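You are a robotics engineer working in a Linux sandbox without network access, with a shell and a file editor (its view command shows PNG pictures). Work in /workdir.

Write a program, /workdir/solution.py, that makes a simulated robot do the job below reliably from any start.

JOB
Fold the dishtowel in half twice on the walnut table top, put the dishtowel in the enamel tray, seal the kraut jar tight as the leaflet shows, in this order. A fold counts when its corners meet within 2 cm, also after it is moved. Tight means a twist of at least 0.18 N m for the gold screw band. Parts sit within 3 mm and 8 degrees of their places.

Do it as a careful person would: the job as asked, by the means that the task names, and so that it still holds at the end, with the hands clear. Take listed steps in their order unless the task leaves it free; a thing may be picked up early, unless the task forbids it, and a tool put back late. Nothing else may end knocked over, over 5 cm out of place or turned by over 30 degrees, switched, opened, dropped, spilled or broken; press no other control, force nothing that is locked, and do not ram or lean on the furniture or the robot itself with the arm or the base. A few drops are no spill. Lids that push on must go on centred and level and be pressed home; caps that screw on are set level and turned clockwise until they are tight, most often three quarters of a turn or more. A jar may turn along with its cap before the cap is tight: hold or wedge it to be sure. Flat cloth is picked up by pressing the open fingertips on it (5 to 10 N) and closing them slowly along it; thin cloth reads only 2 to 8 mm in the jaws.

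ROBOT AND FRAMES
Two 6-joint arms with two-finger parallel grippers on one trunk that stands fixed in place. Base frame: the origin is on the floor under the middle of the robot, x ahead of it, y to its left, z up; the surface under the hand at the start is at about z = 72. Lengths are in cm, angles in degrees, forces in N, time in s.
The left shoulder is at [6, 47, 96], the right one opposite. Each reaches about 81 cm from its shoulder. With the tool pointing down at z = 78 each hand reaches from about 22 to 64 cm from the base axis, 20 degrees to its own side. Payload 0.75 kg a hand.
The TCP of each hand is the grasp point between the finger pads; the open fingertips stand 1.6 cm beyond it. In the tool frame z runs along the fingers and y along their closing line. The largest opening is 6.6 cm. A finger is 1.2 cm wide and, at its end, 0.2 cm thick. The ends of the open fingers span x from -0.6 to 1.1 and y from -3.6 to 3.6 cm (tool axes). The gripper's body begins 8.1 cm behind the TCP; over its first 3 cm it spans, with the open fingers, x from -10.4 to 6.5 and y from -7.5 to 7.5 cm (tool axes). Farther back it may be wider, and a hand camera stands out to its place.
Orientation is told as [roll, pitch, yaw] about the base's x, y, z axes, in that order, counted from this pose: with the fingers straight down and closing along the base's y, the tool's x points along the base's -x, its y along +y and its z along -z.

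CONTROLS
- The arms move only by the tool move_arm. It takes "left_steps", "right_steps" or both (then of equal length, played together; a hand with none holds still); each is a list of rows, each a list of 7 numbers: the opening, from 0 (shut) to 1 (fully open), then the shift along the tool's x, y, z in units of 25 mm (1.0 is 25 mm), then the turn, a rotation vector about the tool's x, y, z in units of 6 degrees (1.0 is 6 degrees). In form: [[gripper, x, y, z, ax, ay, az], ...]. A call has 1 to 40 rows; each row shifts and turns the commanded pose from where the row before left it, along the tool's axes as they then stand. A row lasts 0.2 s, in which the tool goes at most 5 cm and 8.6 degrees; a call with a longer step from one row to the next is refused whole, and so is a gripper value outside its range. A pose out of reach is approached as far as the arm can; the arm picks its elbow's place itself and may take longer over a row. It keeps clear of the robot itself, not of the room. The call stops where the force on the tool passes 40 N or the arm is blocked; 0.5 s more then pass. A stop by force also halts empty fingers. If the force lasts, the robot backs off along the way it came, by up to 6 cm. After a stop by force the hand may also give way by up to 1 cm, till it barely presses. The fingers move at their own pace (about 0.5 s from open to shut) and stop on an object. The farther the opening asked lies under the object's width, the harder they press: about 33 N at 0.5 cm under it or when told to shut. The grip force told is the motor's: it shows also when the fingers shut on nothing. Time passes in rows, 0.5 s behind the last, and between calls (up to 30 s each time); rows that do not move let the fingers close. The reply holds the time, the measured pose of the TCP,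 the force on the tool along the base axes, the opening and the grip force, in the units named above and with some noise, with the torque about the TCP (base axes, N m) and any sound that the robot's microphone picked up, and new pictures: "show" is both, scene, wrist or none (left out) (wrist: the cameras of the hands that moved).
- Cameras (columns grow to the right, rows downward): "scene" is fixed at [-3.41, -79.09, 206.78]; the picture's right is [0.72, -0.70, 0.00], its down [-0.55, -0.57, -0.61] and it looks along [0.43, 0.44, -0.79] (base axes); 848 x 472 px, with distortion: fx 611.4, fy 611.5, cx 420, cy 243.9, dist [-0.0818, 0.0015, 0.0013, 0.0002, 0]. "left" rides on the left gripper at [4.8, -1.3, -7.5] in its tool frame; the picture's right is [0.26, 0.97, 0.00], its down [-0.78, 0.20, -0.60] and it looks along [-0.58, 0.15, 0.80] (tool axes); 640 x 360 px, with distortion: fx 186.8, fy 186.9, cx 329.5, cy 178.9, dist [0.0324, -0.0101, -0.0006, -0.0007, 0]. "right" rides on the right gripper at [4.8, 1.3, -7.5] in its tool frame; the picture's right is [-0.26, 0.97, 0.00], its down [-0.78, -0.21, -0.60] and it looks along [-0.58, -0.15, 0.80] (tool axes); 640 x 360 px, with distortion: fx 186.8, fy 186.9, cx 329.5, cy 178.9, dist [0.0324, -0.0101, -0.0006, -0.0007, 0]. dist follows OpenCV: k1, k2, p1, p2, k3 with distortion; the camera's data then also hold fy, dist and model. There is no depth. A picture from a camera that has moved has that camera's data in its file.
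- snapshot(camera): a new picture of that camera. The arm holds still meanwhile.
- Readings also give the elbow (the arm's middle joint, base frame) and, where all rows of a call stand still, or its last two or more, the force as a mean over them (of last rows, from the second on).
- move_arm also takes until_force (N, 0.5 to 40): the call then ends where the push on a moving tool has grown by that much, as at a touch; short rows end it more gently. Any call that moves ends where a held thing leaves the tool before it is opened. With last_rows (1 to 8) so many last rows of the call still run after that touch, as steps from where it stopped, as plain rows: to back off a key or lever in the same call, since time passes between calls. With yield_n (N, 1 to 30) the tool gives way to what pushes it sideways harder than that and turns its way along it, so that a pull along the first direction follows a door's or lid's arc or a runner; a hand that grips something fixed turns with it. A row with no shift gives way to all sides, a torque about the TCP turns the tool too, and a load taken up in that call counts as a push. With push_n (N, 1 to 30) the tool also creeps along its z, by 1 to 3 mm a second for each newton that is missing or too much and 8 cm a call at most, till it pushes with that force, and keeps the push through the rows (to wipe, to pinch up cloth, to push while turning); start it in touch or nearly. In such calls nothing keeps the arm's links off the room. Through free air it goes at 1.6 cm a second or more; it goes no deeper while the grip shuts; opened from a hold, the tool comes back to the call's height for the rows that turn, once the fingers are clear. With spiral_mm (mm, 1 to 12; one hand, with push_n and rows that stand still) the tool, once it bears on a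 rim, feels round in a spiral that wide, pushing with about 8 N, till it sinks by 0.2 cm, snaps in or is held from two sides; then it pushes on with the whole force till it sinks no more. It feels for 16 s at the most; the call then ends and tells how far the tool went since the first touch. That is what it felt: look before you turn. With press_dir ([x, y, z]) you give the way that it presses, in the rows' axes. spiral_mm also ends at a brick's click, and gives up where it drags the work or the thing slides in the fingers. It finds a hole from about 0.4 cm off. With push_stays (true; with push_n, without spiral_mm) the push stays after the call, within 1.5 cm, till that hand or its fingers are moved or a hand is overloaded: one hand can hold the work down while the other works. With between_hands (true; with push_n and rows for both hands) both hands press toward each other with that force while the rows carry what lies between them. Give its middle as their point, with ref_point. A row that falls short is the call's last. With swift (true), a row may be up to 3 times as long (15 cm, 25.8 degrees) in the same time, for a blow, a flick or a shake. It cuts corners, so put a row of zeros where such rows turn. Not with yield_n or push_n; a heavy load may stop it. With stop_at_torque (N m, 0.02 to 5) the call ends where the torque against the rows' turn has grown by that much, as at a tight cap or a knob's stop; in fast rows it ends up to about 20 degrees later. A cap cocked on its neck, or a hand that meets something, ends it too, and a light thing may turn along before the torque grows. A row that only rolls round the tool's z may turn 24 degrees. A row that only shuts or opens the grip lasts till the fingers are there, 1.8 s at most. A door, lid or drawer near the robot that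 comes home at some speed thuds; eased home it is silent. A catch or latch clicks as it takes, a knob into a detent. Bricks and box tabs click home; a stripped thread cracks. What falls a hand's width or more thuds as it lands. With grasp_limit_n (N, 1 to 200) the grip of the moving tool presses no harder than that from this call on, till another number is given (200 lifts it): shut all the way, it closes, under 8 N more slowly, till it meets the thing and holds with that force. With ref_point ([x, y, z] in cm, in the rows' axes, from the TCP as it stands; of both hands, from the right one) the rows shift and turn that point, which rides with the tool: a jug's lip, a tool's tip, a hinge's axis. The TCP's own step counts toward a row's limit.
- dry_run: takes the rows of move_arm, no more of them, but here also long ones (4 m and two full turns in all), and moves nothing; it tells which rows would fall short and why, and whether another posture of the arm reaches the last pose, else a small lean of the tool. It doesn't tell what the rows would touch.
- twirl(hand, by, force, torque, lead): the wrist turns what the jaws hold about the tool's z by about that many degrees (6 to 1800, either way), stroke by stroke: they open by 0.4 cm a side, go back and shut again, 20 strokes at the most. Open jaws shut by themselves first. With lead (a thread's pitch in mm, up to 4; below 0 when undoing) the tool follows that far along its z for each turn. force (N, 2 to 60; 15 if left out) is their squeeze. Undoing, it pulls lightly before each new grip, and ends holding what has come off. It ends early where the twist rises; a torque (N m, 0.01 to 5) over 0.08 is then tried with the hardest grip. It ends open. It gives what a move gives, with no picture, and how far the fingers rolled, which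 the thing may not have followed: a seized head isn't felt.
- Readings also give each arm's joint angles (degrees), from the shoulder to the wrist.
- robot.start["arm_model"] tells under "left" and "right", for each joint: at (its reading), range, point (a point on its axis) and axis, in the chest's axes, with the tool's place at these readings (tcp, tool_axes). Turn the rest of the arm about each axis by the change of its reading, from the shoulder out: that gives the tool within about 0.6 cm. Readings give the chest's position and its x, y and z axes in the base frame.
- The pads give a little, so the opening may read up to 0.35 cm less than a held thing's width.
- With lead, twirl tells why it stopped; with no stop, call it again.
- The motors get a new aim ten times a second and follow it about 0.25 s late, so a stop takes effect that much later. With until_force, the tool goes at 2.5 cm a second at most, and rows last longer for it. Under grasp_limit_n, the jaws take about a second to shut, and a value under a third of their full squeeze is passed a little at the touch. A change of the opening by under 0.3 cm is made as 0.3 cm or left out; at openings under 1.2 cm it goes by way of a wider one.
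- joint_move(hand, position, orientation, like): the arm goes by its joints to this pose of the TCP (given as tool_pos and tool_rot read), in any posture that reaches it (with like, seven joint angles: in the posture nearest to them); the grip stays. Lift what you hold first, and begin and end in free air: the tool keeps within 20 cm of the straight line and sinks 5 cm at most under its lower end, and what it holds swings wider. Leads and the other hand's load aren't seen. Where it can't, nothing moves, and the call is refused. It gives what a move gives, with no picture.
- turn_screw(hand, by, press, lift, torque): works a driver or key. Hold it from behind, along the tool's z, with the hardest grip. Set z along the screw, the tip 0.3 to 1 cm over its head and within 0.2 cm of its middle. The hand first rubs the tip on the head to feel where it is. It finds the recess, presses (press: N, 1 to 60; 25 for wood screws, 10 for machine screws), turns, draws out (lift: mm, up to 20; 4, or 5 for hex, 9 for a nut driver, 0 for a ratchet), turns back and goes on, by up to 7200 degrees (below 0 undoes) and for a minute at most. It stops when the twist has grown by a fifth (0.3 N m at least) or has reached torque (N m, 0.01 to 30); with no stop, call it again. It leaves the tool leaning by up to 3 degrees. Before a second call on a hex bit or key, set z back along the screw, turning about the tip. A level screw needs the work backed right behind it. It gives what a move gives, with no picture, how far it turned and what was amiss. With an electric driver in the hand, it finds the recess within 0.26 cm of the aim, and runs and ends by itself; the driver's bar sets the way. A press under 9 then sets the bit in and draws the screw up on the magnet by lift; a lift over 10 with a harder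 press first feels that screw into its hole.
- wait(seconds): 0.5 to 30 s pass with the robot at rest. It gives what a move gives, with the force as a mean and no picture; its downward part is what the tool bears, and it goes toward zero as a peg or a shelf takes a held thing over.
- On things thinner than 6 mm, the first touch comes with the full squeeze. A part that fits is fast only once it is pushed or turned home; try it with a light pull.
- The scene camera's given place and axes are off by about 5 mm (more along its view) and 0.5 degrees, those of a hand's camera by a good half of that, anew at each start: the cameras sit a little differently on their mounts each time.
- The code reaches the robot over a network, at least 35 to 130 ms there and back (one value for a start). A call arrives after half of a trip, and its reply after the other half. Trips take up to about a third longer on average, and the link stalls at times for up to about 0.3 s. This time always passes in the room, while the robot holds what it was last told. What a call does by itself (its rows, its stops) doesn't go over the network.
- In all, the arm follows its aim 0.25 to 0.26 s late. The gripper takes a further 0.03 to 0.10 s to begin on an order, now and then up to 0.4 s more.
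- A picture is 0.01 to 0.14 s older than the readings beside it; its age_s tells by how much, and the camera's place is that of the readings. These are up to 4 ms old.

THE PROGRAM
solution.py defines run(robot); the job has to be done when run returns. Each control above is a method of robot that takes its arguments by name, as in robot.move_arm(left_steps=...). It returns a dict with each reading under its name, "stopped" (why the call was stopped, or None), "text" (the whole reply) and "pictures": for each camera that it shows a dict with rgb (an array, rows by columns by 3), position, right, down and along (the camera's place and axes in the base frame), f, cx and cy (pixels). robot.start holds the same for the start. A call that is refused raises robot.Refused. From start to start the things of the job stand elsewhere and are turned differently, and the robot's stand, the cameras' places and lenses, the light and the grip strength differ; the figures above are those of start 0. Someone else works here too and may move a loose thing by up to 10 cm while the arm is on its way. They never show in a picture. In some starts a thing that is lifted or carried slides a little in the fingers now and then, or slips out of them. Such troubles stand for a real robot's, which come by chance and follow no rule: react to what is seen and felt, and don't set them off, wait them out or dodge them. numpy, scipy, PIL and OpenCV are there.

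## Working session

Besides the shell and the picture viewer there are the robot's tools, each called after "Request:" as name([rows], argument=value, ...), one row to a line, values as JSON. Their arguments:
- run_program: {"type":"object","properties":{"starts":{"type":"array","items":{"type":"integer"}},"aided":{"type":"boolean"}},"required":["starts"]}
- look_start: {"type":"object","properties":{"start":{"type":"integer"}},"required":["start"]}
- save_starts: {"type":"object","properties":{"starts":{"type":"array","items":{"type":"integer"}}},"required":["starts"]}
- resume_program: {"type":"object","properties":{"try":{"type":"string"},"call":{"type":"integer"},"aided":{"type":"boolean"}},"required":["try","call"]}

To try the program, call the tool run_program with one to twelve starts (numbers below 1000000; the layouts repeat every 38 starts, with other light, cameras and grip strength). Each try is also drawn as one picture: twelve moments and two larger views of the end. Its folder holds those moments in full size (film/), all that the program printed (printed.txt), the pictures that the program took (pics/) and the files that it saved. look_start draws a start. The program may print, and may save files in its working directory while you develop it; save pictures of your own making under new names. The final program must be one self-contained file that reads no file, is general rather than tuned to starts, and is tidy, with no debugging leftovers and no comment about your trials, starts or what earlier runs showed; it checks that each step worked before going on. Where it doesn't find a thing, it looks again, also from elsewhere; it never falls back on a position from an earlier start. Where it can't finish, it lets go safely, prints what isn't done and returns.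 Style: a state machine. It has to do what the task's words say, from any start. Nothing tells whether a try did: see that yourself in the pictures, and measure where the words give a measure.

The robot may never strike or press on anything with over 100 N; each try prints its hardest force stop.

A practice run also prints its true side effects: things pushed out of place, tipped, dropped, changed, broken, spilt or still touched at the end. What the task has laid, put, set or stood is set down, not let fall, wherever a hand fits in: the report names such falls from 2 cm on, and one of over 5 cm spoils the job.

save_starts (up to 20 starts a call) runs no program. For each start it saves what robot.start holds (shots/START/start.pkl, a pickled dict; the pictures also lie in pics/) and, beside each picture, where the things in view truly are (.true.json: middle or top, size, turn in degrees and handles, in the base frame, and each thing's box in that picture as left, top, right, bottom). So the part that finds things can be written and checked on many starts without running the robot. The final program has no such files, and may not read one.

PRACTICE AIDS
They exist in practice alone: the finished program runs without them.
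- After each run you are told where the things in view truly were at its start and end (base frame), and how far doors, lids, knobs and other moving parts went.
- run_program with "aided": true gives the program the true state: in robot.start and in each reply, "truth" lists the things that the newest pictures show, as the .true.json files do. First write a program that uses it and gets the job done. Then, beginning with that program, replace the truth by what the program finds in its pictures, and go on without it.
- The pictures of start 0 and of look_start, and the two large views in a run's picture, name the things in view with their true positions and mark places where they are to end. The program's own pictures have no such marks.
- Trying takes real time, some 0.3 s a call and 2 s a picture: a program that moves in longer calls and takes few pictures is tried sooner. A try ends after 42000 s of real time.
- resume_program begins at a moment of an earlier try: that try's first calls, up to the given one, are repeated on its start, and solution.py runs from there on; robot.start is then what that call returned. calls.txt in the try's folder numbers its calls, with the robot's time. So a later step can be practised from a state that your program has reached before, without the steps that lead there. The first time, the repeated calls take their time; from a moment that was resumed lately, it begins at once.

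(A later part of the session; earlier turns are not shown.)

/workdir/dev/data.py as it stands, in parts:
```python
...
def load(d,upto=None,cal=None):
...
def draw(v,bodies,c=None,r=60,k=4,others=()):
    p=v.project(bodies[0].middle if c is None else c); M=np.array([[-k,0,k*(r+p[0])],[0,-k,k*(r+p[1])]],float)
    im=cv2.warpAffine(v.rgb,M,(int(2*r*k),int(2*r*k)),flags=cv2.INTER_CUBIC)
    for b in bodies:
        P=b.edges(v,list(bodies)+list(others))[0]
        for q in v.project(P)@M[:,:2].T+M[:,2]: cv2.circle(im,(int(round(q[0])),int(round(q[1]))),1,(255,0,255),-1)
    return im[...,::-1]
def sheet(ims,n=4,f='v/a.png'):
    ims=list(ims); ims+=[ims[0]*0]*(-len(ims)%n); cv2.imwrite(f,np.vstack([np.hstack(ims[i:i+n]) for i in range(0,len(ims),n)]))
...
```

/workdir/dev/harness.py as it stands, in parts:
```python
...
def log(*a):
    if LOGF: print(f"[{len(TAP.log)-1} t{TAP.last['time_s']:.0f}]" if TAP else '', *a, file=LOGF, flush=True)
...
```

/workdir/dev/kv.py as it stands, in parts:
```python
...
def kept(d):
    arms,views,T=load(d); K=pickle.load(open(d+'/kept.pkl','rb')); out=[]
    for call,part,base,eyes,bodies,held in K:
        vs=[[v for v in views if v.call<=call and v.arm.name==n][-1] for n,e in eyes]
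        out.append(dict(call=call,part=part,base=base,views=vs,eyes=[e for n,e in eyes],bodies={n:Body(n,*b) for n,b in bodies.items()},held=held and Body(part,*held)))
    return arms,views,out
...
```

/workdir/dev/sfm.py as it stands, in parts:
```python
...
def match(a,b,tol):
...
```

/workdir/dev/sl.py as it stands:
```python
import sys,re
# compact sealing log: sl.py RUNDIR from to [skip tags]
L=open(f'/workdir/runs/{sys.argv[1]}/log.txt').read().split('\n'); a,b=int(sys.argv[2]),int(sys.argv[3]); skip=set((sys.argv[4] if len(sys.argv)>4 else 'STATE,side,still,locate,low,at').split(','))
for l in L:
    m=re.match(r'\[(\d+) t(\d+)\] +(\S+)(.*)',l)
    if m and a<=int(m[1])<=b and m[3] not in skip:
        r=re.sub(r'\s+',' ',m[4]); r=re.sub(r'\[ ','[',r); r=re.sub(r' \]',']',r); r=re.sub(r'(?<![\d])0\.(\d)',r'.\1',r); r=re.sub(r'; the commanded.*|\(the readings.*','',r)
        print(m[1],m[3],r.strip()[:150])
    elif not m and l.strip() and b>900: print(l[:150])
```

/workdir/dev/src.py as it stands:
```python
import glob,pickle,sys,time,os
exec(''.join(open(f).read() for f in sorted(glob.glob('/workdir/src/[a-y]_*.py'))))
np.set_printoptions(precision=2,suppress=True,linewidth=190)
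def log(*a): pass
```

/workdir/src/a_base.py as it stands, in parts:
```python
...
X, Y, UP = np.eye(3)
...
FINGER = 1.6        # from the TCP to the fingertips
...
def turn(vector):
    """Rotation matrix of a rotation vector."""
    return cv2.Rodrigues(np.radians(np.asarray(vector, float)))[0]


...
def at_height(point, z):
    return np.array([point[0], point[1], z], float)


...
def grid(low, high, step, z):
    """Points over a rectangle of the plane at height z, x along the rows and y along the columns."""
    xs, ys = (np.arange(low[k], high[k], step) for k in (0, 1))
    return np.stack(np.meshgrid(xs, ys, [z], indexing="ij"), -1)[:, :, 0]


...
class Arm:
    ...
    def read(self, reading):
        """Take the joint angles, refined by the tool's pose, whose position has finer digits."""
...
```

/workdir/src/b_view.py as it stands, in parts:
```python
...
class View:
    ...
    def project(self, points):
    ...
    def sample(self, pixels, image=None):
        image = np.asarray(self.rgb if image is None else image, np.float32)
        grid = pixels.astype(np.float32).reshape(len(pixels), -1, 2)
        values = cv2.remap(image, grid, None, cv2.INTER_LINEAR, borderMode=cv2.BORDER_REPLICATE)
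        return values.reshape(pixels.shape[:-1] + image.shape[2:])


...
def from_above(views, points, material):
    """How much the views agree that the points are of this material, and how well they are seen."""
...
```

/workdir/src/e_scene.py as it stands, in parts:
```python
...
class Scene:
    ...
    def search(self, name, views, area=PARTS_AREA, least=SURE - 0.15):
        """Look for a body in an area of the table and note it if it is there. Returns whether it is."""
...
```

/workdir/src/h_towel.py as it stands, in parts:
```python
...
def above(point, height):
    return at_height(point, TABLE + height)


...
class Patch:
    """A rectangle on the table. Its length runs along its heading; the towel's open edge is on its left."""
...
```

```bash
cd /workdir; python3 dev/sl.py 035_start0 372 999 side,still | cut -c1-150 | tail -42; echo; python3 dev/sl.py 035_start11 465 999 side,still,low,at | cut -c1-135 | head -50
```

```text
399 stir .62 [-.15 .05 -.22] [-8.5 9.1 -3.4] [-.1 0.] z12.8 T1
400 sunk [-.06 -.04 -.49] [8.47 -8.2 12.58] [-.1 -.1] z12.5 T2
400 TROUBLE insert the bung does not go in
401 load [-.24 -.02 2.86] [.17 0. -.99] merit .58 w 1.51 bung [39.5 11.1 86.3] lean 0 m.58 err [-.11 -.24 .01] T1
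402 STOP stopped in row 8 (left hand): the force on the tool passed its limit at 62 N
402 Traceback (most recent call last):
  File "solution.py", line 2144, in run
    state = state()
  File "solution.py", line 2293, in insert
    self.sealer.insert()
    ~~~~~~~~~~~~~~~~~~^^
  File "solution.py", line 1518, in insert
    raise Trouble(f"the {self.part} does not go in")
<run_path>.Trouble: the bung does not go in
During handling of the above exception, another exception occurred:
Traceback (most recent call last):
  File "solution.py", line 2391, in run
    try: experiment(TAP)
         ~~~~~~~~~~^^^^^
  File "solution.py", line 2451, in experiment
    job=Job(tap); tap.rig=job.rig; tap.job=job; job.run()
                                                ~~~~~~~^^
  File "solution.py", line 2152, in run
    state = on_trouble(self, state) #DEV
  File "solution.py", line 2428, in on_trouble
    job.dumped=1; job.handler.set_aside(); dump_towel(job); job.undone=job.undone[-1:]; return job.place_jar
                  ~~~~~~~~~~~~~~~~~~~~~^^
  File "solution.py", line 1289, in set_aside
    return self.put_down(Body(body.name, self.free_spots(body, body.foot)[0], body.axis).resting(TABLE), self.arm.goal[1])
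           ~~~~~~~~~~~~~^^^^^^^^^^^^^^^^^^^^^^^^^^^^^^^^^^^^^^^^^^^^^^^^^^^^^^^^^^^^^^^^^^^^^^^^^^^^^^^^^^^^^^^^^^^^^^^^^^
  File "solution.py", line 1276, in put_down
    self.measure_load([self.travel(self.arm, raised(bringing(self.load, target, axes), 1.5), look=True)])
                       ~~~~~~~~~~~^^^^^^^^^^^^^^^^^^^^^^^^^^^^^^^^^^^^^^^^^^^^^^^^^^^^^^^^^^^^^^^^^^^^^
  File "solution.py", line 1130, in travel
    return self.rig.move_and_look(plans, speed=20)[0] if look else self.rig.move(plans, speed=20, still=1)
           ~~~~~~~~~~~~~~~~~~~~~~^^^^^^^^^^^^^^^^^
  File "solution.py", line 649, in move_and_look
    pictures = self.move(plans, still=1, show="wrist", **options)["pictures"]
               ~~~~~~~~~^^^^^^^^^^^^^^^^^^^^^^^^^^^^^^^^^^^^^^^^^
  File "solution.py", line 645, in move
    raise Trouble("a move was cut short: " + self.stopped)
<run_path>.Trouble: a move was cut short: stopped in row 8 (left hand): the force on the tool passed its limit at 62 N (the readings are from after th

465 load [.08 .11 1.92] [-.05 0. -1.] merit .47 w 3.74 cap [35. 7.9 91.3] lean 2 m.47 err [.09 .13 -.08] T0
470 STATE insert
470 over [-.02 -.05 .3] [3.8 -5. 1.3] [-.3 -.1] z17.8 T3
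471 down [.05 .14 -.41] [5.17 -7.65 6.78] [-.2 .1] z17.2 T2
472 sunk [.03 .26 -.44] [8.99 -13.04 6.26] [-.2 .2] z17.1 T2
476 let go [-.2 .2] z16.9 T5
476 STATE finish
480 locate [.02 -.04 0.] .24 jar [35.1 7.6 77.8] lean 0 m.00 err [-.06 -.13 .11] T0
486 locate [0. -.09 0.] .24 jar [35.2 7.6 77.8] lean 0 m.00 err [-.05 -.11 .11] T0
492 locate [.02 -.09 0.] .24 jar [35.2 7.6 77.8] lean 0 m.00 err [-.04 -.1 .11] T0
494 TROUBLE finish the jar does not keep its place
494 STATE fetch
495 inspected cap [35.1 7.9 89.6] lean 0 m.00 err [.12 -.02 -.31] T5
500 gripped 3.82
501 load [.1 .04 1.99] [.29 -0. -.96] merit .81 w 3.82 cap [34.8 8.3 91.4] lean 16 m.81 err [-.06 .09 .09] T6
502 STATE line_up
509 locate [-.04 -.08 0.] .28 jar [35.1 7.6 77.8] lean 0 m.00 err [-.07 -.1 .11] T0
515 locate [.04 -.04 0.] .28 jar [35.1 7.6 77.8] lean 0 m.00 err [-.06 -.06 .11] T0
521 locate [.02 -.06 0.] .28 jar [35.1 7.6 77.8] lean 0 m.00 err [-.08 -.07 .11] T0
523 TROUBLE line_up the jar does not keep its place
523 STATE regain_part
524 STATE line_up
526 STOP stopped in row 8 (left hand): the held thing left the tool
528 locate [.06 -.04 0.] .26 jar [35.1 7.6 77.8] lean 0 m.00 err [-.05 -.06 .11] T0
534 locate [.04 -.08 0.] .23 jar [35.1 7.6 77.8] lean 0 m.00 err [-.07 -.08 .11] T0
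540 locate [.06 -.09 0.] .23 jar [35.2 7.6 77.8] lean 0 m.00 err [-.04 -.09 .11] T0
542 TROUBLE line_up the jar does not keep its place
542 STATE regain_part
545 STATE fetch
560 TROUBLE fetch there is no way to look at [70. -15. 74.]
560 STATE regain_part
560 STATE fetch
560 TROUBLE fetch there is no way to look at [70. -15. 74.]
560 STATE regain_part
560 STATE fetch
560 TROUBLE fetch there is no way to look at [70. -15. 74.]
560 STATE give_up
```

```bash
cd /workdir; cat src/d_body.py; grep -n -A14 "bung" runs/023_start10/log.txt | cut -c1-150 | sed -n 20,60p
```

```text
# ---------------------------------------------------------------- the jar and its parts

SHAPES = {      # rings of inner radius, outer radius, bottom and top
    "jar": ((0, 3.9, 0, 0.2), (0, 4.1, 0.2, 7.8), (0, 3.93, 7.8, 8.5), (0, 3.63, 8.5, 9.1), (0, 3.18, 9.1, 9.55),
            (0, 2.55, 9.55, 11.2), (0, 2.07, 11.2, 11.5)),
    "weight": ((0, 1.78, 0, 0.74), (0, 0.475, 0.74, 2.0)),
    "gasket": ((2.13, 2.55, 0, 0.4),),
    "lid": ((0.67, 1.8, 0, 0.5), (0.67, 2.55, 0.5, 0.9), (0.67, 1.19, 0.9, 2.0)),
    "band": ((2.6, 2.88, 0, 1.7), (1.7, 2.88, 1.7, 1.9)),
    "bung": ((0.42, 0.63, 0, 1.0), (0.42, 1.1, 1.0, 1.9)),
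    "chamber": ((0, 0.37, 0, 1.4), (0, 1.6, 1.4, 1.6), (1.34, 1.6, 1.6, 5.1), (0, 0.41, 1.6, 4.5)),
    "bell": ((0.78, 0.95, 0, 2.9), (0, 0.95, 2.9, 3.05)),
    "cap": ((1.64, 1.9, 0, 1.35), (0, 1.9, 1.35, 1.58)),
}
PARTS = list(SHAPES)[1:]        # in the leaflet's order
LEANS = {"jar": (), "gasket": (), "weight": (135,), "lid": (125, 180), "bung": (65, 90, 180), "chamber": (20, 90, 180)}


@functools.cache
def outline_samples(name):
    """Rows of radius, height, angle, side (of a contour; 0 on a circle) and length."""
    rings = SHAPES[name]
    circles = [(r, z) for ring in rings for r in ring[:2] for z in ring[2:] if r]
    rows = []
    for r, z in (circle for circle in circles if circles.count(circle) == 1):
        count = int(16 + 16 * r)
        rows += [(r, z, 2 * np.pi * k / count, 0, 2 * np.pi * r / count) for k in range(count)]
    for _, r, bottom, top in rings:
        count = int(np.ceil((top - bottom) / 0.3))
        rows += [(r, bottom + (top - bottom) * (k + 0.5) / count, 0, side, (top - bottom) / count)
                 for k in range(count) for side in (1, -1)]
    return np.array(rows)


class Body:
    """One of the round things, at a pose given by its foot and its axis."""

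    def __init__(self, name, foot, axis=UP):
        self.name, self.foot, self.axis = name, np.array(foot, float), unit(axis)
        self.rings = np.array(SHAPES[name])
        self.radius, self.height = self.rings[:, 1].max(), self.rings[:, 3].max()
        self.middle = self.at(self.height / 2)
        self.lean = angle(self.axis, UP)
        self.merit = 0.0

    def at(self, height):
        return self.foot + self.axis * height

    def moved(self, shift, rotation=np.eye(3)):
        """The body turned about its middle and shifted."""
        axis = rotation @ self.axis
        return Body(self.name, self.middle + shift - axis * self.height / 2, axis)

    def bottom(self):
        heights = self.rings[:, 2:] * self.axis[2] - self.rings[:, 1:2] * norm(self.axis[:2])
        return self.foot[2] + heights.min()

    def resting(self, z):
        return self.moved(UP * (z - self.bottom()))

    def carried(self, pose):
        """The body, given in a tool's frame, with the tool at this pose."""
        return Body(self.name, pose[0] + pose[1] @ self.foot, pose[1] @ self.axis)

    def seen_from(self, pose):
        return Body(self.name, (self.foot - pose[0]) @ pose[1], self.axis @ pose[1])

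    def distance(self, points):
        height = (points - self.foot) @ self.axis
        radius = norm(points - self.at(height[..., None]))
        _, outer, bottom, top = self.rings.T
        beside, beyond = radius[..., None] - outer, np.abs(height[..., None] - (top + bottom) / 2) - (top - bottom) / 2
        return box_distance(np.stack([beside, beyond], -1)).min(-1)

    def hull(self):
        return np.vstack([self.circle(outer, z, int(8 + 4 * outer))
                          for _, outer, bottom, top in self.rings for z in np.linspace(bottom, top, int(top - bottom) + 2)])

    def circle(self, radius, height, count=12):
        angles = np.linspace(0, 2 * np.pi, count, endpoint=False)
        return self.at(height) + radius * np.c_[np.cos(angles), np.sin(angles), 0 * angles] @ swing(UP, self.axis).T

    def hides(self, points, eye):
        rays = unit(eye - points)
        start = points + 0.09 * rays - self.foot
        height, climb = start @ self.axis, rays @ self.axis + 1e-9
        start, rays = start - height[:, None] * self.axis, rays - climb[:, None] * self.axis
        nearest = -np.sum(start * rays, 1) / (np.sum(rays * rays, 1) + 1e-9)
        hidden = np.zeros(len(points), bool)
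        for inner, outer, bottom, top in self.rings:
            enter, leave = np.sort([(bottom + 0.03 - height) / climb, (top - 0.03 - height) / climb], 0)
            enter = np.maximum(enter, 0)
            least, first, last = (norm(start + t[:, None] * rays) for t in (np.clip(nearest, enter, leave), enter, leave))
            hidden |= (leave > enter) & (least < outer - 0.03) & (np.maximum(first, last) > inner + 0.03)
        return hidden

    def edges(self, view, others):
        """Points, tangents and lengths of the edges that a view should show."""
        radius, height, phase, side, length = outline_samples(self.name).T
        toward_eye = np.cross(self.axis, np.cross(view.eye - self.foot, self.axis))
        front, beside = unit(toward_eye), unit(np.cross(self.axis, toward_eye))
        phase = (phase + side * np.arccos(np.minimum(radius / norm(toward_eye), 1)))[:, None]
        points = self.at(height[:, None]) + radius[:, None] * (np.cos(phase) * front + np.sin(phase) * beside)
        tangents = np.where(side[:, None] != 0, self.axis, np.cos(phase) * beside - np.sin(phase) * front)
        seen = view.shows(view.project(points)) & ((side == 0) | (radius < norm(toward_eye)))
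        for body in [self] + self.behind(view, others):
            seen &= ~body.hides(points, view.eye)
        if self.name == "jar":      # of the glass only the silhouette shows
            seen &= ~self.hides(points, 2 * points - view.eye)
        return points[seen], tangents[seen], length[seen]

    def behind(self, view, others):
        """The other bodies that may be in the way."""
        sight = unit(self.middle - view.eye)
        return [other for other in others if other.name != self.name
                and norm(np.cross(other.middle - view.eye, sight)) < self.size() + other.size()]

    def size(self):
        return np.hypot(self.radius, self.height / 2)

    def best_views(self, views, others, count=4):
        worth = [self.edges(view, others)[2].sum() / norm(view.eye - self.middle) ** 1.5 for view in views]
        return [views[k] for k in np.argsort(worth)[::-1][:count] if worth[k] > 0.3 * max(worth)]

    def merits(self, views, others, shifts=np.zeros((1, 3))):
        """How well the edges and the colour agree with the views, for each of these shifts."""
        inner = np.vstack([self.circle((a + b) / 2, (c + d) / 2) for a, b, c, d in self.rings])
        total = np.zeros(len(shifts))
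        for view in views:
            points, tangents, length = self.edges(view, others)
            if len(points) < 8:
                continue
            pixels, normals = view.normals(points, tangents)
            length = length * norm(np.cross(tangents, unit(points - view.eye)))
            clarity = view.edginess(pixels + np.tensordot(shifts, view.flow(points), 1), normals)
            total += (clarity - 0.2) @ length / (0.6 * length.sum() + min(4 * self.size(), 12))
            pixels = view.project(inner)
            colour = view.sample(pixels + np.tensordot(shifts, view.flow(inner), 1), view.likeness(self.name))
            total += 0.4 * (colour * view.shows(pixels)).mean(1)
        return total / max(len(views), 1)

    def aligned(self, views, others, span=1.2, frame=np.eye(3)):
        """The body slid along the frame's first two axes to where it agrees best."""
        shift, merit = best_shift([self], views, others, span, frame)
        body = self.moved(shift)
        body.merit = merit
        return body

    def fitted(self, views, others, slack, reaches=(4, 3, 2, 2, 1.5, 1.5), frame=np.eye(3)):
        """The body fitted to the edges in the views; slack is the doubt in shift and turn along the frame's axes."""
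        body, change = self, np.zeros(6)
        for reach in reaches:
            system = np.diag(np.asarray(slack, float) ** -2)
            slope = -system @ change
            for view in views:
                points, tangents, length = body.edges(view, others)
                if len(points) < 8:
                    continue
                pixels, normals = view.normals(points, tangents)
                offset, weight = view.nearest_edges(pixels, normals, reach)
                pull = np.sum(view.flow(points) * normals, 2).T @ frame
                rows = np.c_[pull, np.radians(np.cross((points - body.middle) @ frame, pull))]
                weight *= 3 * length / (1 + (offset / (0.4 * reach)) ** 2) ** 2
                system += rows.T * weight @ rows
                slope += rows.T @ (weight * offset)
            change = change + np.linalg.solve(system, slope)
            body = self.moved(frame @ change[:3], turn(frame @ change[3:]))
        body.merit = body.merits(views, others)[0]
        return body


def best_shift(bodies, views, others, span, frame=np.eye(3)):
    """The common shift along the frame's first two axes with which the bodies agree best, and its merit."""
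    shifts = grid((-span, -span), (1.01 * span, 1.01 * span), span / 8, 0).reshape(-1, 3) @ frame.T
    merits = np.mean([body.merits(views, others, shifts) for body in bodies], 0)
    return shifts[merits.argmax()], merits.max()


def likely_spots(name, views, low, high, count):
    """Places where the views show a patch of a body's colour and size."""
    body = Body(name, np.zeros(3))
    heights = {"gasket": [2.6], "chamber": [2.2], "jar": [1, 4, 7]}.get(name, [0.6 * body.height])
    layers = [grid(low, high, 0.25, TABLE + height) for height in heights]
    points, (likeness, seen) = np.mean(layers, 0), np.mean([from_above(views, layer, name) for layer in layers], 0)
    distance = norm(grid((-6, -6), (6.01, 6.01), 0.25, 0))
    inside = (distance < body.radius - 0.1) & (distance > body.rings[-1, 0] * (name in ("gasket", "band")))
    around = (distance > body.radius + 0.4) & (distance < body.radius + 1.5)
    contrast = cv2.filter2D(likeness, -1, inside / inside.sum() - around / around.sum() / len(layers)) * np.minimum(seen / 0.3, 1)
    peaks = (contrast == ndimage.maximum_filter(contrast, 11)) & (contrast > 0.03)
    return points[peaks][np.argsort(-contrast[peaks])[:count]]


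def identify(name, spot, views, others):
    """The pose of a body near a spot that agrees best with the views."""
    floors = {"gasket": (0, 2.2), "jar": (0,)}.get(name, (0, 1.0))
    leans = [(0, 0)] + [(lean, heading) for lean in LEANS.get(name, (90, 180))
                        for heading in range(0, 360, 360 if lean == 180 else 30)]
    guesses = [Body(name, spot, turn(np.cross(UP, toward(heading)) * lean) @ UP) for lean, heading in leans]
    guesses = [guess.moved(spot - guess.middle).resting(TABLE + floor) for guess in guesses
               for floor in (floors if guess.lean < 30 else floors[:1])]
    views = guesses[0].best_views(views, others)
    if name == "jar":
        guesses = [guesses[0].aligned(views, others, 2.4)]
    guesses = sorted((guess.aligned(views, others) for guess in guesses), key=lambda guess: -guess.merit)
    level = [guess for guess in guesses if guess.lean in (0, 180)]
    fits = [guess.fitted(views, others, (1, 1, 0.2, 0.3, 0.3, 1)) for guess in level[:2]]
    for guess in [guess for guess in guesses if guess not in level][:3]:
        fits.append(guess.fitted(views, others, (1, 1, 0.2, 4, 4, 15)))
        fits[-1].merit -= 0.03
    return max(fits, key=lambda fit: fit.merit - (0.12 if name in ("bell", "cap") else 0.06) * (fit.lean > 150))
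112-[220 t483] at grasp 0.06 [-0.05 -0.03  2.75] [-5.7  1.2 -0.8]
113-[221 t486] gripped 1.59
114:[222 t487] load [-0.11  0.04  2.73] [ 0.01  0.   -1.  ] merit 0.56 w 1.55 bung [58.3 40.3 74.5] lean 1 m0.56 err [-0.16 -0.07  0.03] T0
115-[227 t494] side [-0.76  0.21  0.19] 0.36
116:[227 t494] load [-0.11  0.05  2.73] [ 0.01  0.   -1.  ] merit 0.31 w 1.55 bung [45.4 13.4 87.2] lean 1 m0.31 err [-0.18 -0.09  0.01] T1
117-[231 t499] over [-0.03  0.    0.28] [-10.    9.7  -3.1] [-0.8 -0.1] z13.3 T1
118-[232 t501] down [ 0.11 -0.05 -0.02] [ 8.42 -7.26  9.54] [-0.7 -0.2] z13.1 T1
119-[233 t505] stir 0.25 [ 0.02  0.04 -0.02] [-6.   4.5  0.5] [-0.8 -0.1] z13.1 T1
120-[234 t509] stir 0.31 [ 0.12  0.07 -0.05] [ 2.3 -1.4  4.8] [-0.7  0. ] z13.1 T0
121-[235 t513] stir 0.38 [-0.33 -0.14 -0.07] [ 4.3 -4.1  4.6] [-1.1 -0.3] z13.1 T1
122-[236 t517] stir 0.44 [-0.1   0.13 -0.06] [-1.5  0.8  2.2] [-0.9  0. ] z13.1 T2
123-[237 t522] stir 0.51 [ 0.05  0.07 -0.09] [-10.9   9.1  -1.4] [-0.8 -0.1] z13.1 T2
124-[238 t526] stir 0.57 [-0.02 -0.08 -0.07] [-0.6 -0.2  0.8] [-0.8 -0.2] z13.1 T2
125-[239 t530] stir 0.64 [ 0.09 -0.18 -0.06] [-5.7  3.7  0.3] [-0.7 -0.2] z13.2 T2
126-[240 t534] stir 0.70 [ 0.08  0.22 -0.08] [-10.5   9.9  -0.8] [-0.7  0.2] z13.1 T2
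127-[240 t534] NOT IN
128-[241 t536] sunk [ 0.22  0.12 -0.56] [ 3.31 -2.53 13.3 ] [-0.7  0.1] z13.0 T2
129-[245 t541] let go [ 0.1 -0.1] z12.2 T41
130-[249 t547] touch [-0.09 -0.01  0.18] [ 0.8 -0.3  2.6] [0.3 0. ] z12.0 T32
--
136:[257 t567] stack bung [45.9 13.6 85. ] lean 0 m0.39 err [-0.34 -0.13 -0.48] T21 [-0.02 -0.12 12.12]
137-[257 t567] stack jar [45.8 13.7 77.7] lean 0 m0.60 err [-0.19 -0.02 -0.  ] T0 [0. 0. 0.]
138-[258 t567] side [-0.06 -0.    0.16] 0.3
139:[258 t567] seated [0.44 0.05 0.27] bung [46.3 13.6 85.3] lean 0 m0.45 err [ 0.11 -0.08 -0.21] T21 [0.2 0. ] z12.1 T21
140-[258 t567] ===== chamber
141-[261 t575] inspected chamber [39.4 26.2 74.5] lean 0 m0.75 err [-0.17 -0.   -0.02] T0
142-[262 t579] low look chamber [39.4 26.2 74.5] lean 0 m0.62 err [-0.2  -0.01 -0.02] T0
143-[268 t587] at grasp 0.11 [0.02 0.06 3.52] [ 5.4 -3.4 -1. ]
144-[269 t589] gripped 3.11
145-[270 t590] load [-0.01  0.02  3.47] [ 0.01 -0.   -1.  ] merit 0.31 w 3.11 chamber [39.2 26.3 76.2] lean 0 m0.31 err [-0.31 -0.05 -0.02] T1
146-[275 t596] side [-0.12  0.02  0.1 ] 0.28
147-[275 t596] load [0.01 0.02 3.4 ] [ 0.02 -0.   -1.  ] merit 0.35 w 3.11 chamber [46.  13.4 89.4] lean 1 m0.35 err [-0.34 -0.03  0.05] T1
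148-[280 t602] over [ 0.1  -0.07  0.3 ] [ 3.2 -2.3  1.3] [ 0.3 -0.1] z14.2 T1
149-[281 t604] down [ 0.09  0.03 -0.38] [ 5.47 -3.14  3.38] [0.3 0. ] z13.5 T1
150-[282 t606] sunk [-0.04 -0.   -1.52] [ 4.78 -4.61 10.67] [ 0.1 -0.1] z12.3 T4
151-[286 t610] let go [ 0.1 -0.1] z12.3 T4
152-[290 t616] touch [0.15 0.01 0.29] [ 9.4 -9.3 10. ] [ 0.1 -0.1] z12.2 T4
153-[291 t617] push 8 [-0.02 -0.05  0.19] [ 9.71 -8.44 17.07] [ 0.1 -0.1] z12.3 T2
```

```bash
cd /workdir; cat dev/data.py | head -40; cat dev/ins2.py | head -40; python3 - <<'E'
import pickle
L=pickle.load(open('runs/035_start11/log.pkl','rb'))
T={}
for i,(n,k,r,a) in enumerate(L):
    for t in r.get('truth') or []: T[t['name']]=t
    if i in (451,):
        for nm,t in T.items():
            if nm not in('dishtowel',): print(nm,{k:v for k,v in t.items() if k not in('name','box','handles')})
E
```

```text
exec(open('/workdir/dev/src.py').read())
NAMES=dict(weight='stoneware pickle weight',gasket='orange jar gasket',lid='white airlock lid',band='gold screw band',bung='black rubber bung',chamber='clear airlock chamber',bell='green airlock bell',cap='red airlock cap',jar='kraut jar',board='airlock parts board',tray='enamel tray',towel='dishtowel',leaflet='kraut jar leaflet',table='walnut table top')
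SURVEYS={s:f'/workdir/runs/020_start{s}' for s in(0,1,2,7,9,11,15,18,20,22,29,34)}; SURVEYS.update({s:f'/workdir/runs/013_start{s}' for s in(6,8,10,13)}); SURVEYS.update({s:f'/workdir/runs/009_start{s}' for s in(3,4,5,14)})
def load(d,upto=None,cal=None):
    L=pickle.load(open(d+'/log.pkl','rb')); s=int(d.split('start')[-1].split('_')[0]); arms=[Arm(n,L[0][2]) for n in('left','right')]
    f=d+'/cal.pkl' if os.path.exists(d+'/cal.pkl') else f'/workdir/dev/cal/{s}.pkl'
    for a,c in zip(arms,pickle.load(open(f,'rb'))): a.offsets,a.sag,a.mount=c
    views=[];T={}
    for i,e in enumerate(L[:upto]):
        r=e[2]
        for t in r.get('truth') or []: T[t['name']]=t
        if 'left_tool_pos' in r:
            for a in arms: a.read(r)
        for a in arms:
            if a.name in (r.get('pictures') or {}): v=View(r['pictures'][a.name],a); v.call=i; v.T={k:T[n] for k,n in NAMES.items() if n in T}; views.append(v)
    for a in arms:
        if any(v.arm is a for v in views): balance_white(a,views[:30])
    return arms,views,{k:T[n] for k,n in NAMES.items() if n in T}
def draw(v,bodies,c=None,r=60,k=4,others=()):
    p=v.project(bodies[0].middle if c is None else c); M=np.array([[-k,0,k*(r+p[0])],[0,-k,k*(r+p[1])]],float)
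    im=cv2.warpAffine(v.rgb,M,(int(2*r*k),int(2*r*k)),flags=cv2.INTER_CUBIC)
    for b in bodies:
        P=b.edges(v,list(bodies)+list(others))[0]
        for q in v.project(P)@M[:,:2].T+M[:,2]: cv2.circle(im,(int(round(q[0])),int(round(q[1]))),1,(255,0,255),-1)
    return im[...,::-1]
def sheet(ims,n=4,f='v/a.png'):
    ims=list(ims); ims+=[ims[0]*0]*(-len(ims)%n); cv2.imwrite(f,np.vstack([np.hstack(ims[i:i+n]) for i in range(0,len(ims),n)]))
def profile(pairs,r1,z0,z1,st=.02,others=()):
    """pairs: (body, view). mean edginess over (r,z) on the half facing the eye and the far half"""
    R=np.arange(.1,r1,st);Z=np.arange(z1,z0,-st); acc=np.zeros((2,len(Z),len(R))); n=acc*0
    for b,v in pairs:
        f=unit(np.cross(b.axis,np.cross(v.eye-b.foot,b.axis))); s=np.cross(b.axis,f)
        for th in np.arange(0,6.28,.2):
            P=b.foot+Z[:,None,None]*b.axis+R[None,:,None]*(np.cos(th)*f+np.sin(th)*s); px,nn=v.normals(P,np.cos(th)*s-np.sin(th)*f)
            ok=v.shows(px); k=int(np.cos(th)<0); e=v.edginess(px,nn); acc[k]+=np.minimum(e/(1-e),5)*ok; n[k]+=ok
    return acc/(n+1),R,Z
def show_profile(pairs,r1,z0,z1,st=.02,k=2):
    A,R,Z=profile(pairs,r1,z0,z1,st); A=A/A.max((1,2),keepdims=True); im=np.stack([A[0],(A[0]*A[1])**.5,A[1]],-1)**1.5
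    im=cv2.resize((im*255).astype(np.uint8),None,fx=k,fy=k,interpolation=cv2.INTER_CUBIC)
    for ring in pairs[0][0].rings:
import os,pickle,re,sys
exec(open('/workdir/dev/data.py').read())
run=sys.argv[1]; ims=[]
for s in map(int,sys.argv[2:]):
    d=f'/workdir/runs/{run}_start{s}'; arms,views,T=load(d); K={}
    for k in pickle.load(open(d+'/kept.pkl','rb')): K.setdefault(k[1],k)
    cal=pickle.load(open(f'/workdir/dev/cal/{s}.v2','rb'))[0]
    for a,c in zip(arms,cal): a.white=c[3]
    out=[]
    for tag in('slid','gripped'):
        i,_,p,C,H=K[tag]; p=Patch(*p); v=[v for v in views if v.call==i][0]; tip=v.tool[0]+FINGER*v.tool[1][:,2]
        if tag=='slid': tip=tip-v.tool[1][:,1]*3.3
        G=grid((-6,0),(6,10),.1,0); P=above(tip,1.5)+G@turn(UP*p.heading).T
        t,seen=from_above([v],P,'towel'); m=ndimage.binary_opening((t>.5)&(seen>.02),iterations=2); lab,n=ndimage.label(m); m=lab==np.argmax(np.bincount(lab[m]))
        k=np.argmax(np.where(m,G[...,1]-.8*G[...,0],-99)); c=G.reshape(-1,3)[k]
        im=np.ascontiguousarray(v.sample(v.project(P),v.rgb).astype(np.uint8)[...,::-1]); im[m^ndimage.binary_erosion(m)]=(0,255,255); im.reshape(-1,3)[k]=(0,0,255); ims.append(cv2.resize(im,None,fx=2,fy=2))
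        out+=[tag,c[:2],'true',np.array([((C[[1,2]]-tip)@u).mean() for u in(p.along,p.across)])]
    i,_,p2,C2,H=K['landed']; v=[v for v in views if v.call==i][0]; tip2=v.tool[0]+FINGER*v.tool[1][:,2]; C3=K['packet'][3]
    hd=float(re.search(r'landing \[.*\] (\S+)',open(d+'/log.txt').read())[1]); u=toward(hd+90); w=toward(hd)
    print(s,*out,'| landed',((C3[[1,2]]-tip2)@w).mean().round(2),((C3[[1,2]]-tip2)@u).round(2))
sheet(ims,8)
walnut table top {'top': [54.0, -3.0, 72.0], 'size': [119.0, 69.0], 'yaw': -90.0}
enamel tray {'top': [53.4, -42.0, 72.4], 'size': [21.0, 26.0], 'yaw': -64.0}
kraut jar {'centre': [35.2, 7.7, 77.7], 'size': [8.2, 8.2, 11.5], 'yaw': 175.0, 'tilt': 0, 'foot_top_z': [72.0, 83.5]}
stoneware pickle weight {'centre': [35.2, 7.7, 82.2], 'size': [3.6, 3.6, 2.0], 'yaw': 101.0, 'tilt': 0, 'foot_top_z': [81.2, 83.2]}
orange jar gasket {'centre': [39.4, 16.1, 72.2], 'size': [5.1, 5.1, 0.4], 'yaw': 146.0, 'tilt': 180, 'foot_top_z': [72.0, 72.4]}
white airlock lid {'centre': [35.2, 7.7, 84.0], 'size': [5.1, 5.1, 2.0], 'yaw': -80.0, 'tilt': 0, 'foot_top_z': [83.0, 85.0]}
black rubber bung {'centre': [35.2, 7.7, 85.1], 'size': [2.2, 2.2, 1.9], 'yaw': -116.0, 'tilt': 3, 'foot_top_z': [84.1, 86.1]}
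clear airlock chamber {'centre': [35.1, 7.8, 86.9], 'size': [3.2, 3.2, 5.1], 'yaw': 123.0, 'tilt': 3, 'foot_top_z': [84.3, 89.5]}
green airlock bell {'centre': [35.1, 7.8, 88.3], 'size': [1.9, 1.9, 3.1], 'yaw': -175.0, 'tilt': 3, 'foot_top_z': [86.7, 89.9]}
gold screw band {'centre': [35.2, 7.7, 83.2], 'size': [5.8, 5.8, 1.9], 'yaw': -138.0, 'tilt': 0, 'foot_top_z': [82.3, 84.2]}
red airlock cap {'centre': [37.3, 21.2, 72.8], 'size': [3.8, 3.8, 1.6], 'yaw': 2.0, 'tilt': 0, 'foot_top_z': [72.0, 73.6]}
kraut jar leaflet {'centre': [74.2, -0.6, 85.3], 'size': [42.0, 19.3, 26.5], 'yaw': -94.0, 'tilt': 0, 'foot_top_z': [72.0, 98.5]}
airlock parts board {'centre': [54.3, 42.5, 73.5], 'size': [8.0, 19.0, 3.0], 'yaw': -124.0, 'tilt': 0, 'foot_top_z': [72.0, 75.0]}
```

```bash
cd /workdir; cat > dev/pv.py <<'E'
import os,pickle,re,sys
exec(open('/workdir/dev/data.py').read())
# pv.py COLS R K HEIGHT run_start:call:side ...   crops round the jar's axis at a height
cols,r,k,h=int(sys.argv[1]),int(sys.argv[2]),float(sys.argv[3]),float(sys.argv[4]); ims=[]; C={}
for a in sys.argv[5:]:
    d,c,side=a.split(':')
    if d not in C: C[d]=load('/workdir/runs/'+d.replace('_','_start'))[1]
    v=min((v for v in C[d] if v.arm.name[0]==side),key=lambda v:abs(v.call-int(c)))
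    im=np.ascontiguousarray(draw(v,[],at_height(v.T['jar']['centre'],72+h),r,k)); cv2.putText(im,f'{d} {v.call}',(4,14),0,.5,(0,255,255),1); ims.append(im)
sheet(ims,cols)
E
python3 dev/pv.py 4 36 4.5 14 035_11:326:r 035_11:346:r 035_11:423:r 035_11:451:r 035_0:283:r 035_0:300:r 035_1:287:r 035_11:500:r; ls start0/pics; ls v | head -30
```

```text
000_left.json
000_left.png
000_right.json
000_right.png
000_scene.json
000_scene.png
a.png
b.png
c.png
m1.png
m2.png
ov0.png
ov12.png
ov18.png
ov24.png
ov30.png
ov36.png
ov6.png
```

View /workdir/v/a.png

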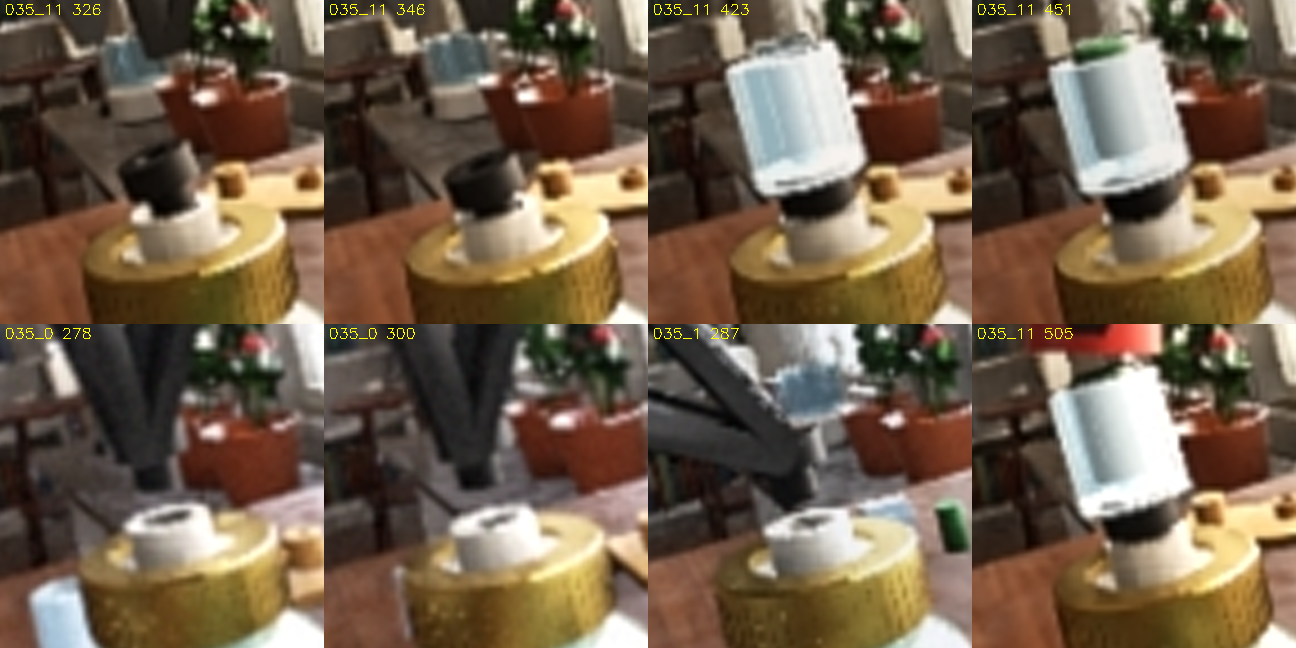

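```bash
cd /workdir; for s in 0 1 2 3 4 5 7 8 11 14 44; do echo "== $s $(grep -m1 '] plan' runs/035_start$s/log.txt | cut -d']' -f2- | cut -c1-70) $(grep '] roll' runs/035_start$s/log.txt | cut -d']' -f2) $(grep '] corner' runs/035_start$s/log.txt | cut -d']' -f2 | tr -d '\n' | sed 's/corner//g')"; python3 - <<E
import re
L=open('runs/035_start$s/log.txt').read().split('\n')
P=[l for l in L if re.match(r'\[\d+ t\d+\] (packet|taken) ',l)]
k=[i for i,l in enumerate(P) if 'taken' in l][0]
print('   ',' | '.join(re.sub(r'c\d|\+','',re.search(r'c0.* max \S+',l)[0]) for l in (P[0],P[k],P[-1])).replace('0.','.'))
E
done; cat > /tmp/c5.py <<'E'
import os,pickle,re,sys
exec(open('/workdir/dev/data.py').read())
ims=[]
for s,calls in((5,(18,20,22)),(4,(18,))):
    d=f'/workdir/runs/035_start{s}'; arms,views,T=load(d); K={}
    for k in pickle.load(open(d+'/kept.pkl','rb')): K.setdefault(k[1],k)
    for a,c in zip(arms,pickle.load(open(f'/workdir/dev/cal/{s}.v2','rb'))[0]): a.white=c[3]
    p=Patch(*K['slid'][2])
    for i in calls:
        v=[v for v in views if v.call==i][0]; tip=v.tool[0]+v.tool[1]@(0,-v.width/2,FINGER)
        P=above(tip,1.5)+grid((-6,0),(6,10),.1,0)@turn(UP*p.heading).T
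        t,seen=from_above([v],P,'towel'); m=ndimage.binary_opening((t>.5)&(seen>.02),iterations=3)
        im=np.ascontiguousarray(v.sample(v.project(P),v.rgb).astype(np.uint8)[...,::-1]); im[m^ndimage.binary_erosion(m)]=(0,255,255)
        ims.append(np.hstack([cv2.resize(v.rgb[...,::-1],(427,240)),cv2.resize(im,(200,240))]))
sheet(ims,2)
E
python3 /tmp/c5.py
```

```text
== 0  plan [-2.  0.] [0, 0] [38.5  -6.13] 90 3.3 5  roll 41   [-1.4  4.9
    (.8,.1) (-.8,-.1) (-.0,-.0) (-.2,-.0) max 1.6 | (.8,.1) (-.8,-.1) (-1.1,-.1) (-.9,-.0) max 2.0 | (.7,.0) (-.7,-.0) (-.5,.0) (-.6,-.0) max 1.5
== 1  plan [-2.  0.] [0, 0] [37.   -6.18] 90 1.8 8  roll 46   [-1.7  4.6
    (.7,.2) (-.7,-.2) (.8,.1) (.7,.0) max 1.5 | (.6,.2) (-.6,-.2) (.0,.1) (.3,.1) max 1.3 | (.5,.2) (-.5,-.2) (-.2,.1) (-.1,.0) max 1.2
== 2  plan [0. 0.] [0, 0] [35.5  -9.45] 90 5.3 2  roll 46   [-1.2  5.4
    (.7,.3) (-.7,-.3) (.4,-.3) (-.1,.1) max 1.6 | (.7,.3) (-.7,-.3) (-.3,-.2) (-.1,.0) max 1.6 | (.7,.2) (-.7,-.2) (.1,-.4) (-.0,-.1) max 1.4
== 3  plan [0. 0.] [0, 0] [34.    4.83] 90 3.4 32  roll 34   [-1.5  4.7
    (.8,.1) (-.8,-.1) (.4,-.3) (.3,-.1) max 1.6 | (.8,.1) (-.8,-.1) (-.5,.2) (-.0,.0) max 1.6 | (.4,.2) (-.4,-.2) (-.8,.2) (-.4,.2) max 1.3
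== 4  plan [0. 0.] [0, 0] [34.   -1.17] 90 3.8 17  roll 46   [-1.3  4.7
    (.8,.1) (-.8,-.1) (.2,-.2) (.1,.1) max 1.6 | (.8,.0) (-.8,-.0) (-.7,.2) (-.2,.5) max 1.6 | (.6,.2) (-.6,-.1) (-.8,.4) (-.5,.7) max 1.5
== 5  plan [0. 0.] [0, 0] [34.   -3.28] 90 3.1 11  roll 46   [-0.9  6.2  [-0.9  6.1  [-1.1  4.6
    (1.0,-.0) (-1.0,.0) (.1,-2.6) (-.2,-2.1) max 3.1 | (1.0,-.0) (-1.0,.0) (-.4,-2.7) (-.3,-2.3) max 3.2 | (.7,-.0) (-.7,.0) (-1.0,-2.8) (-1.0,-2.5) max 3.5
== 7  plan [0. 0.] [0, 0] [32.5  -2.88] 90 2.3 8  roll 46   [-1.5  5. 
    (.7,.3) (-.7,-.3) (.3,-.2) (-.1,-.1) max 1.4 | (.6,.3) (-.6,-.3) (-.4,.2) (-.4,.2) max 1.4 | (.6,.2) (-.6,-.2) (-.3,.2) (-.5,.1) max 1.3
== 8  plan [-8.  0.] [0, 0] [ 35.5  -12.07] 90 3.7 2  roll 46   [-1.3  5. 
    (.9,.0) (-.9,-.0) (.1,-.7) (-.2,-.2) max 1.7 | (.9,-.0) (-.9,.0) (-.6,-.7) (-.7,-.3) max 1.7 | (.7,.0) (-.7,-.0) (-.8,-.6) (-1.0,-.3) max 1.7
== 11  plan [0. 0.] [0, 0] [32.5  -5.18] 90 3.4 2  roll 46   [-0.8  4.9
    (.8,.2) (-.8,-.2) (-.1,-.3) (-.2,.0) max 1.6 | (.7,.1) (-.7,-.1) (-1.4,.3) (-1.3,.6) max 2.2 | (.7,.1) (-.7,-.1) (-1.3,.4) (-1.4,.6) max 2.2
== 14  plan [0. 0.] [0, 0] [34.  -4.6] 90 3.8 8  roll 32   [-1.4  5.3
    (.7,.1) (-.7,-.1) (.6,-.2) (.2,-.2) max 1.4 | (.7,.1) (-.7,-.1) (-.2,.2) (.0,-.1) max 1.4 | (.6,.1) (-.6,-.1) (-.0,-.1) (-.1,-.2) max 1.2
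== 44  plan [0. 0.] [0, 0] [35.5  -5.98] 90 5.3 8  roll 46   [-0.8  4.8
    (.8,.2) (-.8,-.2) (-.0,-.1) (-.1,.3) max 1.7 | (.8,.3) (-.8,-.3) (-.6,-.2) (-.3,.5) max 1.7 | (.6,.3) (-.6,-.3) (-.9,.2) (-.7,.7) max 1.5
```

View /workdir/v/a.png

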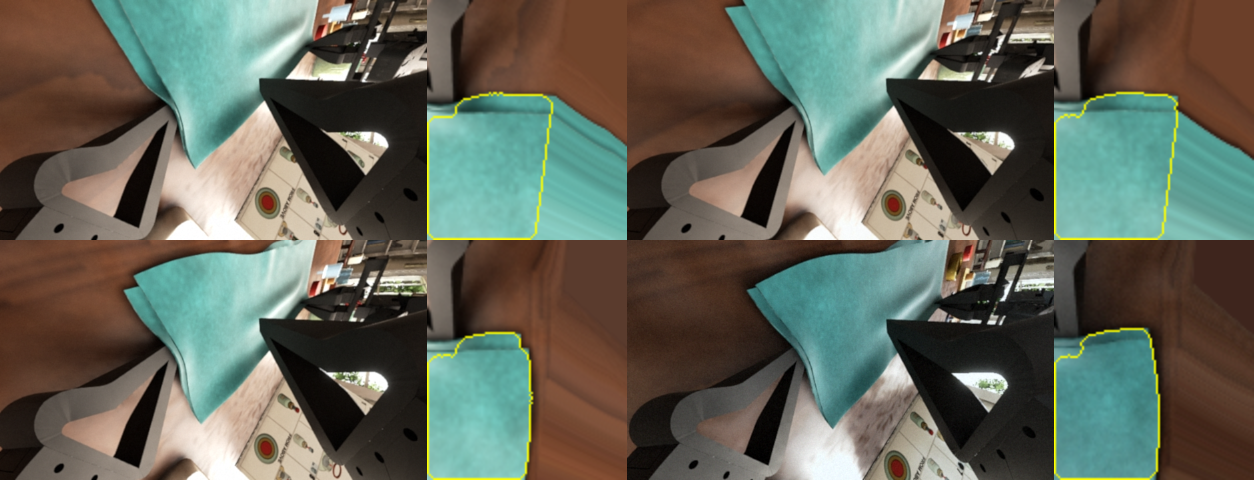

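```bash
cd /workdir; cat dev/cw.py; python3 dev/cw.py 035_start5 12 32 right; python3 dev/cw.py 035_start4 12 22 right; grep -E "landing|left corner|dragged" runs/035_start{5,4}/log.txt | cut -c1-170
```

```text
import pickle,sys,numpy as np
d=sys.argv[1]; a,b=map(int,sys.argv[2:4])
L=pickle.load(open(f'/workdir/runs/{d}/log.pkl','rb'))
for i in range(a,min(b+1,len(L))):
    n,k,r,_=L[i]
    if 'time_s' not in r: continue
    T={t['name']:t for t in r.get('truth') or []}
    c=T.get('dishtowel',{}).get('own_corners')
    print(i,n[:4],r['time_s'],*[f"{s[0]}{r[s+'_tool_pos']} w{r[s+'_gripper_width']} F{np.round(r[s+'_wrist_force']).astype(int).tolist()}" for s in (sys.argv[4:] or ('left','right')) if s+'_tool_pos' in r],c and [x[:2] for x in c],(r.get('stopped') or '')[:40])
12 move 40.5 r[40.24, -17.64, 74.04] w0.2 F[-10, -5, 5] [[27.8, 18.1], [27.4, -21.8], [28.2, -22.9], [27.6, 15.8]] 
13 move 42.9 r[41.26, -17.86, 72.42] w0.2 F[-18, -10, 9] [[27.9, 18.2], [27.5, -21.8], [28.2, -22.9], [27.7, 15.8]] 
14 move 43.7 r[40.39, -17.72, 73.78] w4.16 F[-23, -15, 14] [[28.0, 18.4], [27.5, -21.7], [28.2, -22.7], [27.8, 16.1]] stopped in row 2 (right hand): the force
15 move 45.1 r[38.91, -20.56, 74.7] w6.56 F[19, 12, -4] [[28.0, 18.4], [27.5, -21.7], [28.2, -22.7], [27.8, 16.1]] 
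16 move 49.9 r[37.13, -21.02, 74.78] w6.52 F[13, 0, -4] [[28.0, 18.5], [27.1, -21.3], [27.8, -22.3], [27.8, 16.1]] 
17 move 51.5 r[33.55, -20.61, 74.78] w6.54 F[12, -5, 1] [[28.0, 18.5], [26.7, -21.0], [27.3, -22.0], [27.8, 16.1]] 
19 move 53.2 r[31.82, -20.45, 74.73] w6.52 F[14, -1, -2] [[28.0, 18.5], [26.6, -20.9], [27.1, -21.8], [27.8, 16.1]] 
21 move 54.6 r[29.98, -20.33, 74.73] w6.54 F[9, -1, 2] [[28.0, 18.5], [26.6, -20.9], [27.1, -21.8], [27.8, 16.1]] 
23 move 57.1 r[29.04, -21.86, 72.51] w0.34 F[2, 7, 16] [[28.1, 18.5], [27.0, -21.4], [27.5, -22.2], [27.8, 16.2]] 
24 move 58.2 r[29.04, -21.88, 72.51] w0.36 F[1, 7, 15] [[28.1, 18.5], [27.0, -21.4], [27.5, -22.2], [27.9, 16.2]] 
25 move 59.8 r[29.03, -21.91, 72.5] w0.36 F[1, 7, 16] [[28.2, 18.6], [27.0, -21.4], [27.5, -22.3], [27.9, 16.3]] 
26 move 63.8 r[29.42, -41.66, 86.64] w0.22 F[1, 1, -10] [[27.2, -7.6], [26.1, -41.1], [26.3, -41.5], [27.1, -9.6]] 
27 move 66.4 r[29.48, -41.75, 86.81] w0.22 F[2, 1, -9] [[27.2, -7.6], [26.2, -41.2], [26.4, -41.6], [27.1, -9.6]] 
28 move 70.2 r[29.56, -41.83, 86.9] w0.22 F[0, 1, -6] [[27.2, -7.7], [26.2, -41.3], [26.5, -41.7], [27.1, -9.6]] 
29 move 74.7 r[31.75, -18.08, 83.69] w0.24 F[-9, -12, 1] [[27.2, -7.7], [28.1, -18.7], [28.3, -18.6], [27.1, -9.6]] 
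30 move 78.0 r[32.89, -8.84, 73.49] w0.34 F[-11, -20, 15] [[27.5, -7.0], [29.6, -8.7], [31.1, -10.9], [27.3, -9.0]] 
32 move 81.3 r[32.42, -8.79, 80.37] w6.56 F[9, 17, -4] [[27.6, -4.0], [29.6, -5.4], [30.1, -5.1], [27.4, -6.0]] 
12 move 40.2 r[40.02, -16.36, 74.29] w0.21 F[-8, -4, 4] [[27.2, 19.9], [27.3, -20.3], [27.3, -20.8], [27.1, 17.7]] 
13 move 42.4 r[40.87, -16.51, 73.29] w0.21 F[-16, -8, 6] [[27.3, 19.9], [27.3, -20.3], [27.4, -20.8], [27.2, 17.7]] 
14 move 44.0 r[38.79, -16.79, 75.49] w6.59 F[13, 8, -9] [[27.5, 20.2], [27.2, -20.1], [27.3, -20.6], [27.4, 18.0]] 
15 move 45.2 r[37.62, -19.16, 75.48] w6.59 F[16, 11, -7] [[27.5, 20.2], [27.2, -20.1], [27.3, -20.6], [27.4, 18.0]] 
16 move 49.8 r[35.45, -18.4, 75.47] w6.59 F[8, 3, -8] [[27.6, 20.2], [27.2, -20.0], [27.3, -20.5], [27.5, 18.0]] 
17 move 51.4 r[31.76, -17.88, 75.48] w6.59 F[8, 2, -9] [[27.6, 20.3], [27.2, -19.8], [27.3, -20.4], [27.5, 18.0]] 
19 move 53.9 r[31.63, -19.76, 73.51] w0.27 F[-1, 3, 9] [[27.6, 20.2], [27.3, -20.0], [27.5, -20.5], [27.5, 18.1]] 
20 move 55.1 r[31.63, -19.77, 73.51] w0.27 F[1, 3, 8] [[27.4, 20.1], [27.3, -20.0], [27.5, -20.5], [27.5, 18.1]] 
21 move 56.7 r[31.62, -19.78, 73.5] w0.29 F[-1, 2, 8] [[27.5, 20.1], [27.3, -20.0], [27.5, -20.5], [27.5, 18.1]] 
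22 move 60.7 r[32.09, -39.23, 87.88] w0.25 F[1, 1, -9] [[26.0, -6.4], [27.7, -40.3], [27.8, -40.4], [26.3, -8.0]] 
runs/035_start5/log.txt:[27 t66] dragged REL c0(+1.0,-0.1) c3(-1.0,+0.0) c2(-33.0,+0.7) c1(-32.6,+0.9) max 37.3 z [0.1, 0.1, 15.3, 15.1] top 87.6 m [27.2, -8.6] w 0.22
runs/035_start5/log.txt:[27 t66] left corner err 0.1 0.58 heading 90
runs/035_start5/log.txt:[28 t70] landing [ 31.32 -10.4    0.  ] 85.52819038030324 35
runs/035_start4/log.txt:[23 t63] dragged REL c0(+0.8,+0.1) c3(-0.8,-0.2) c2(-33.3,-1.7) c1(-33.1,-1.6) max 37.5 z [0.1, 0.1, 15.7, 15.6] top 88.4 m [26.2, -7.2] w 0.25
runs/035_start4/log.txt:[23 t63] left corner err 0.15 0.29 heading 90
runs/035_start4/log.txt:[24 t67] landing [30.71 -8.95  0.  ] 92.97737776953136 35
```

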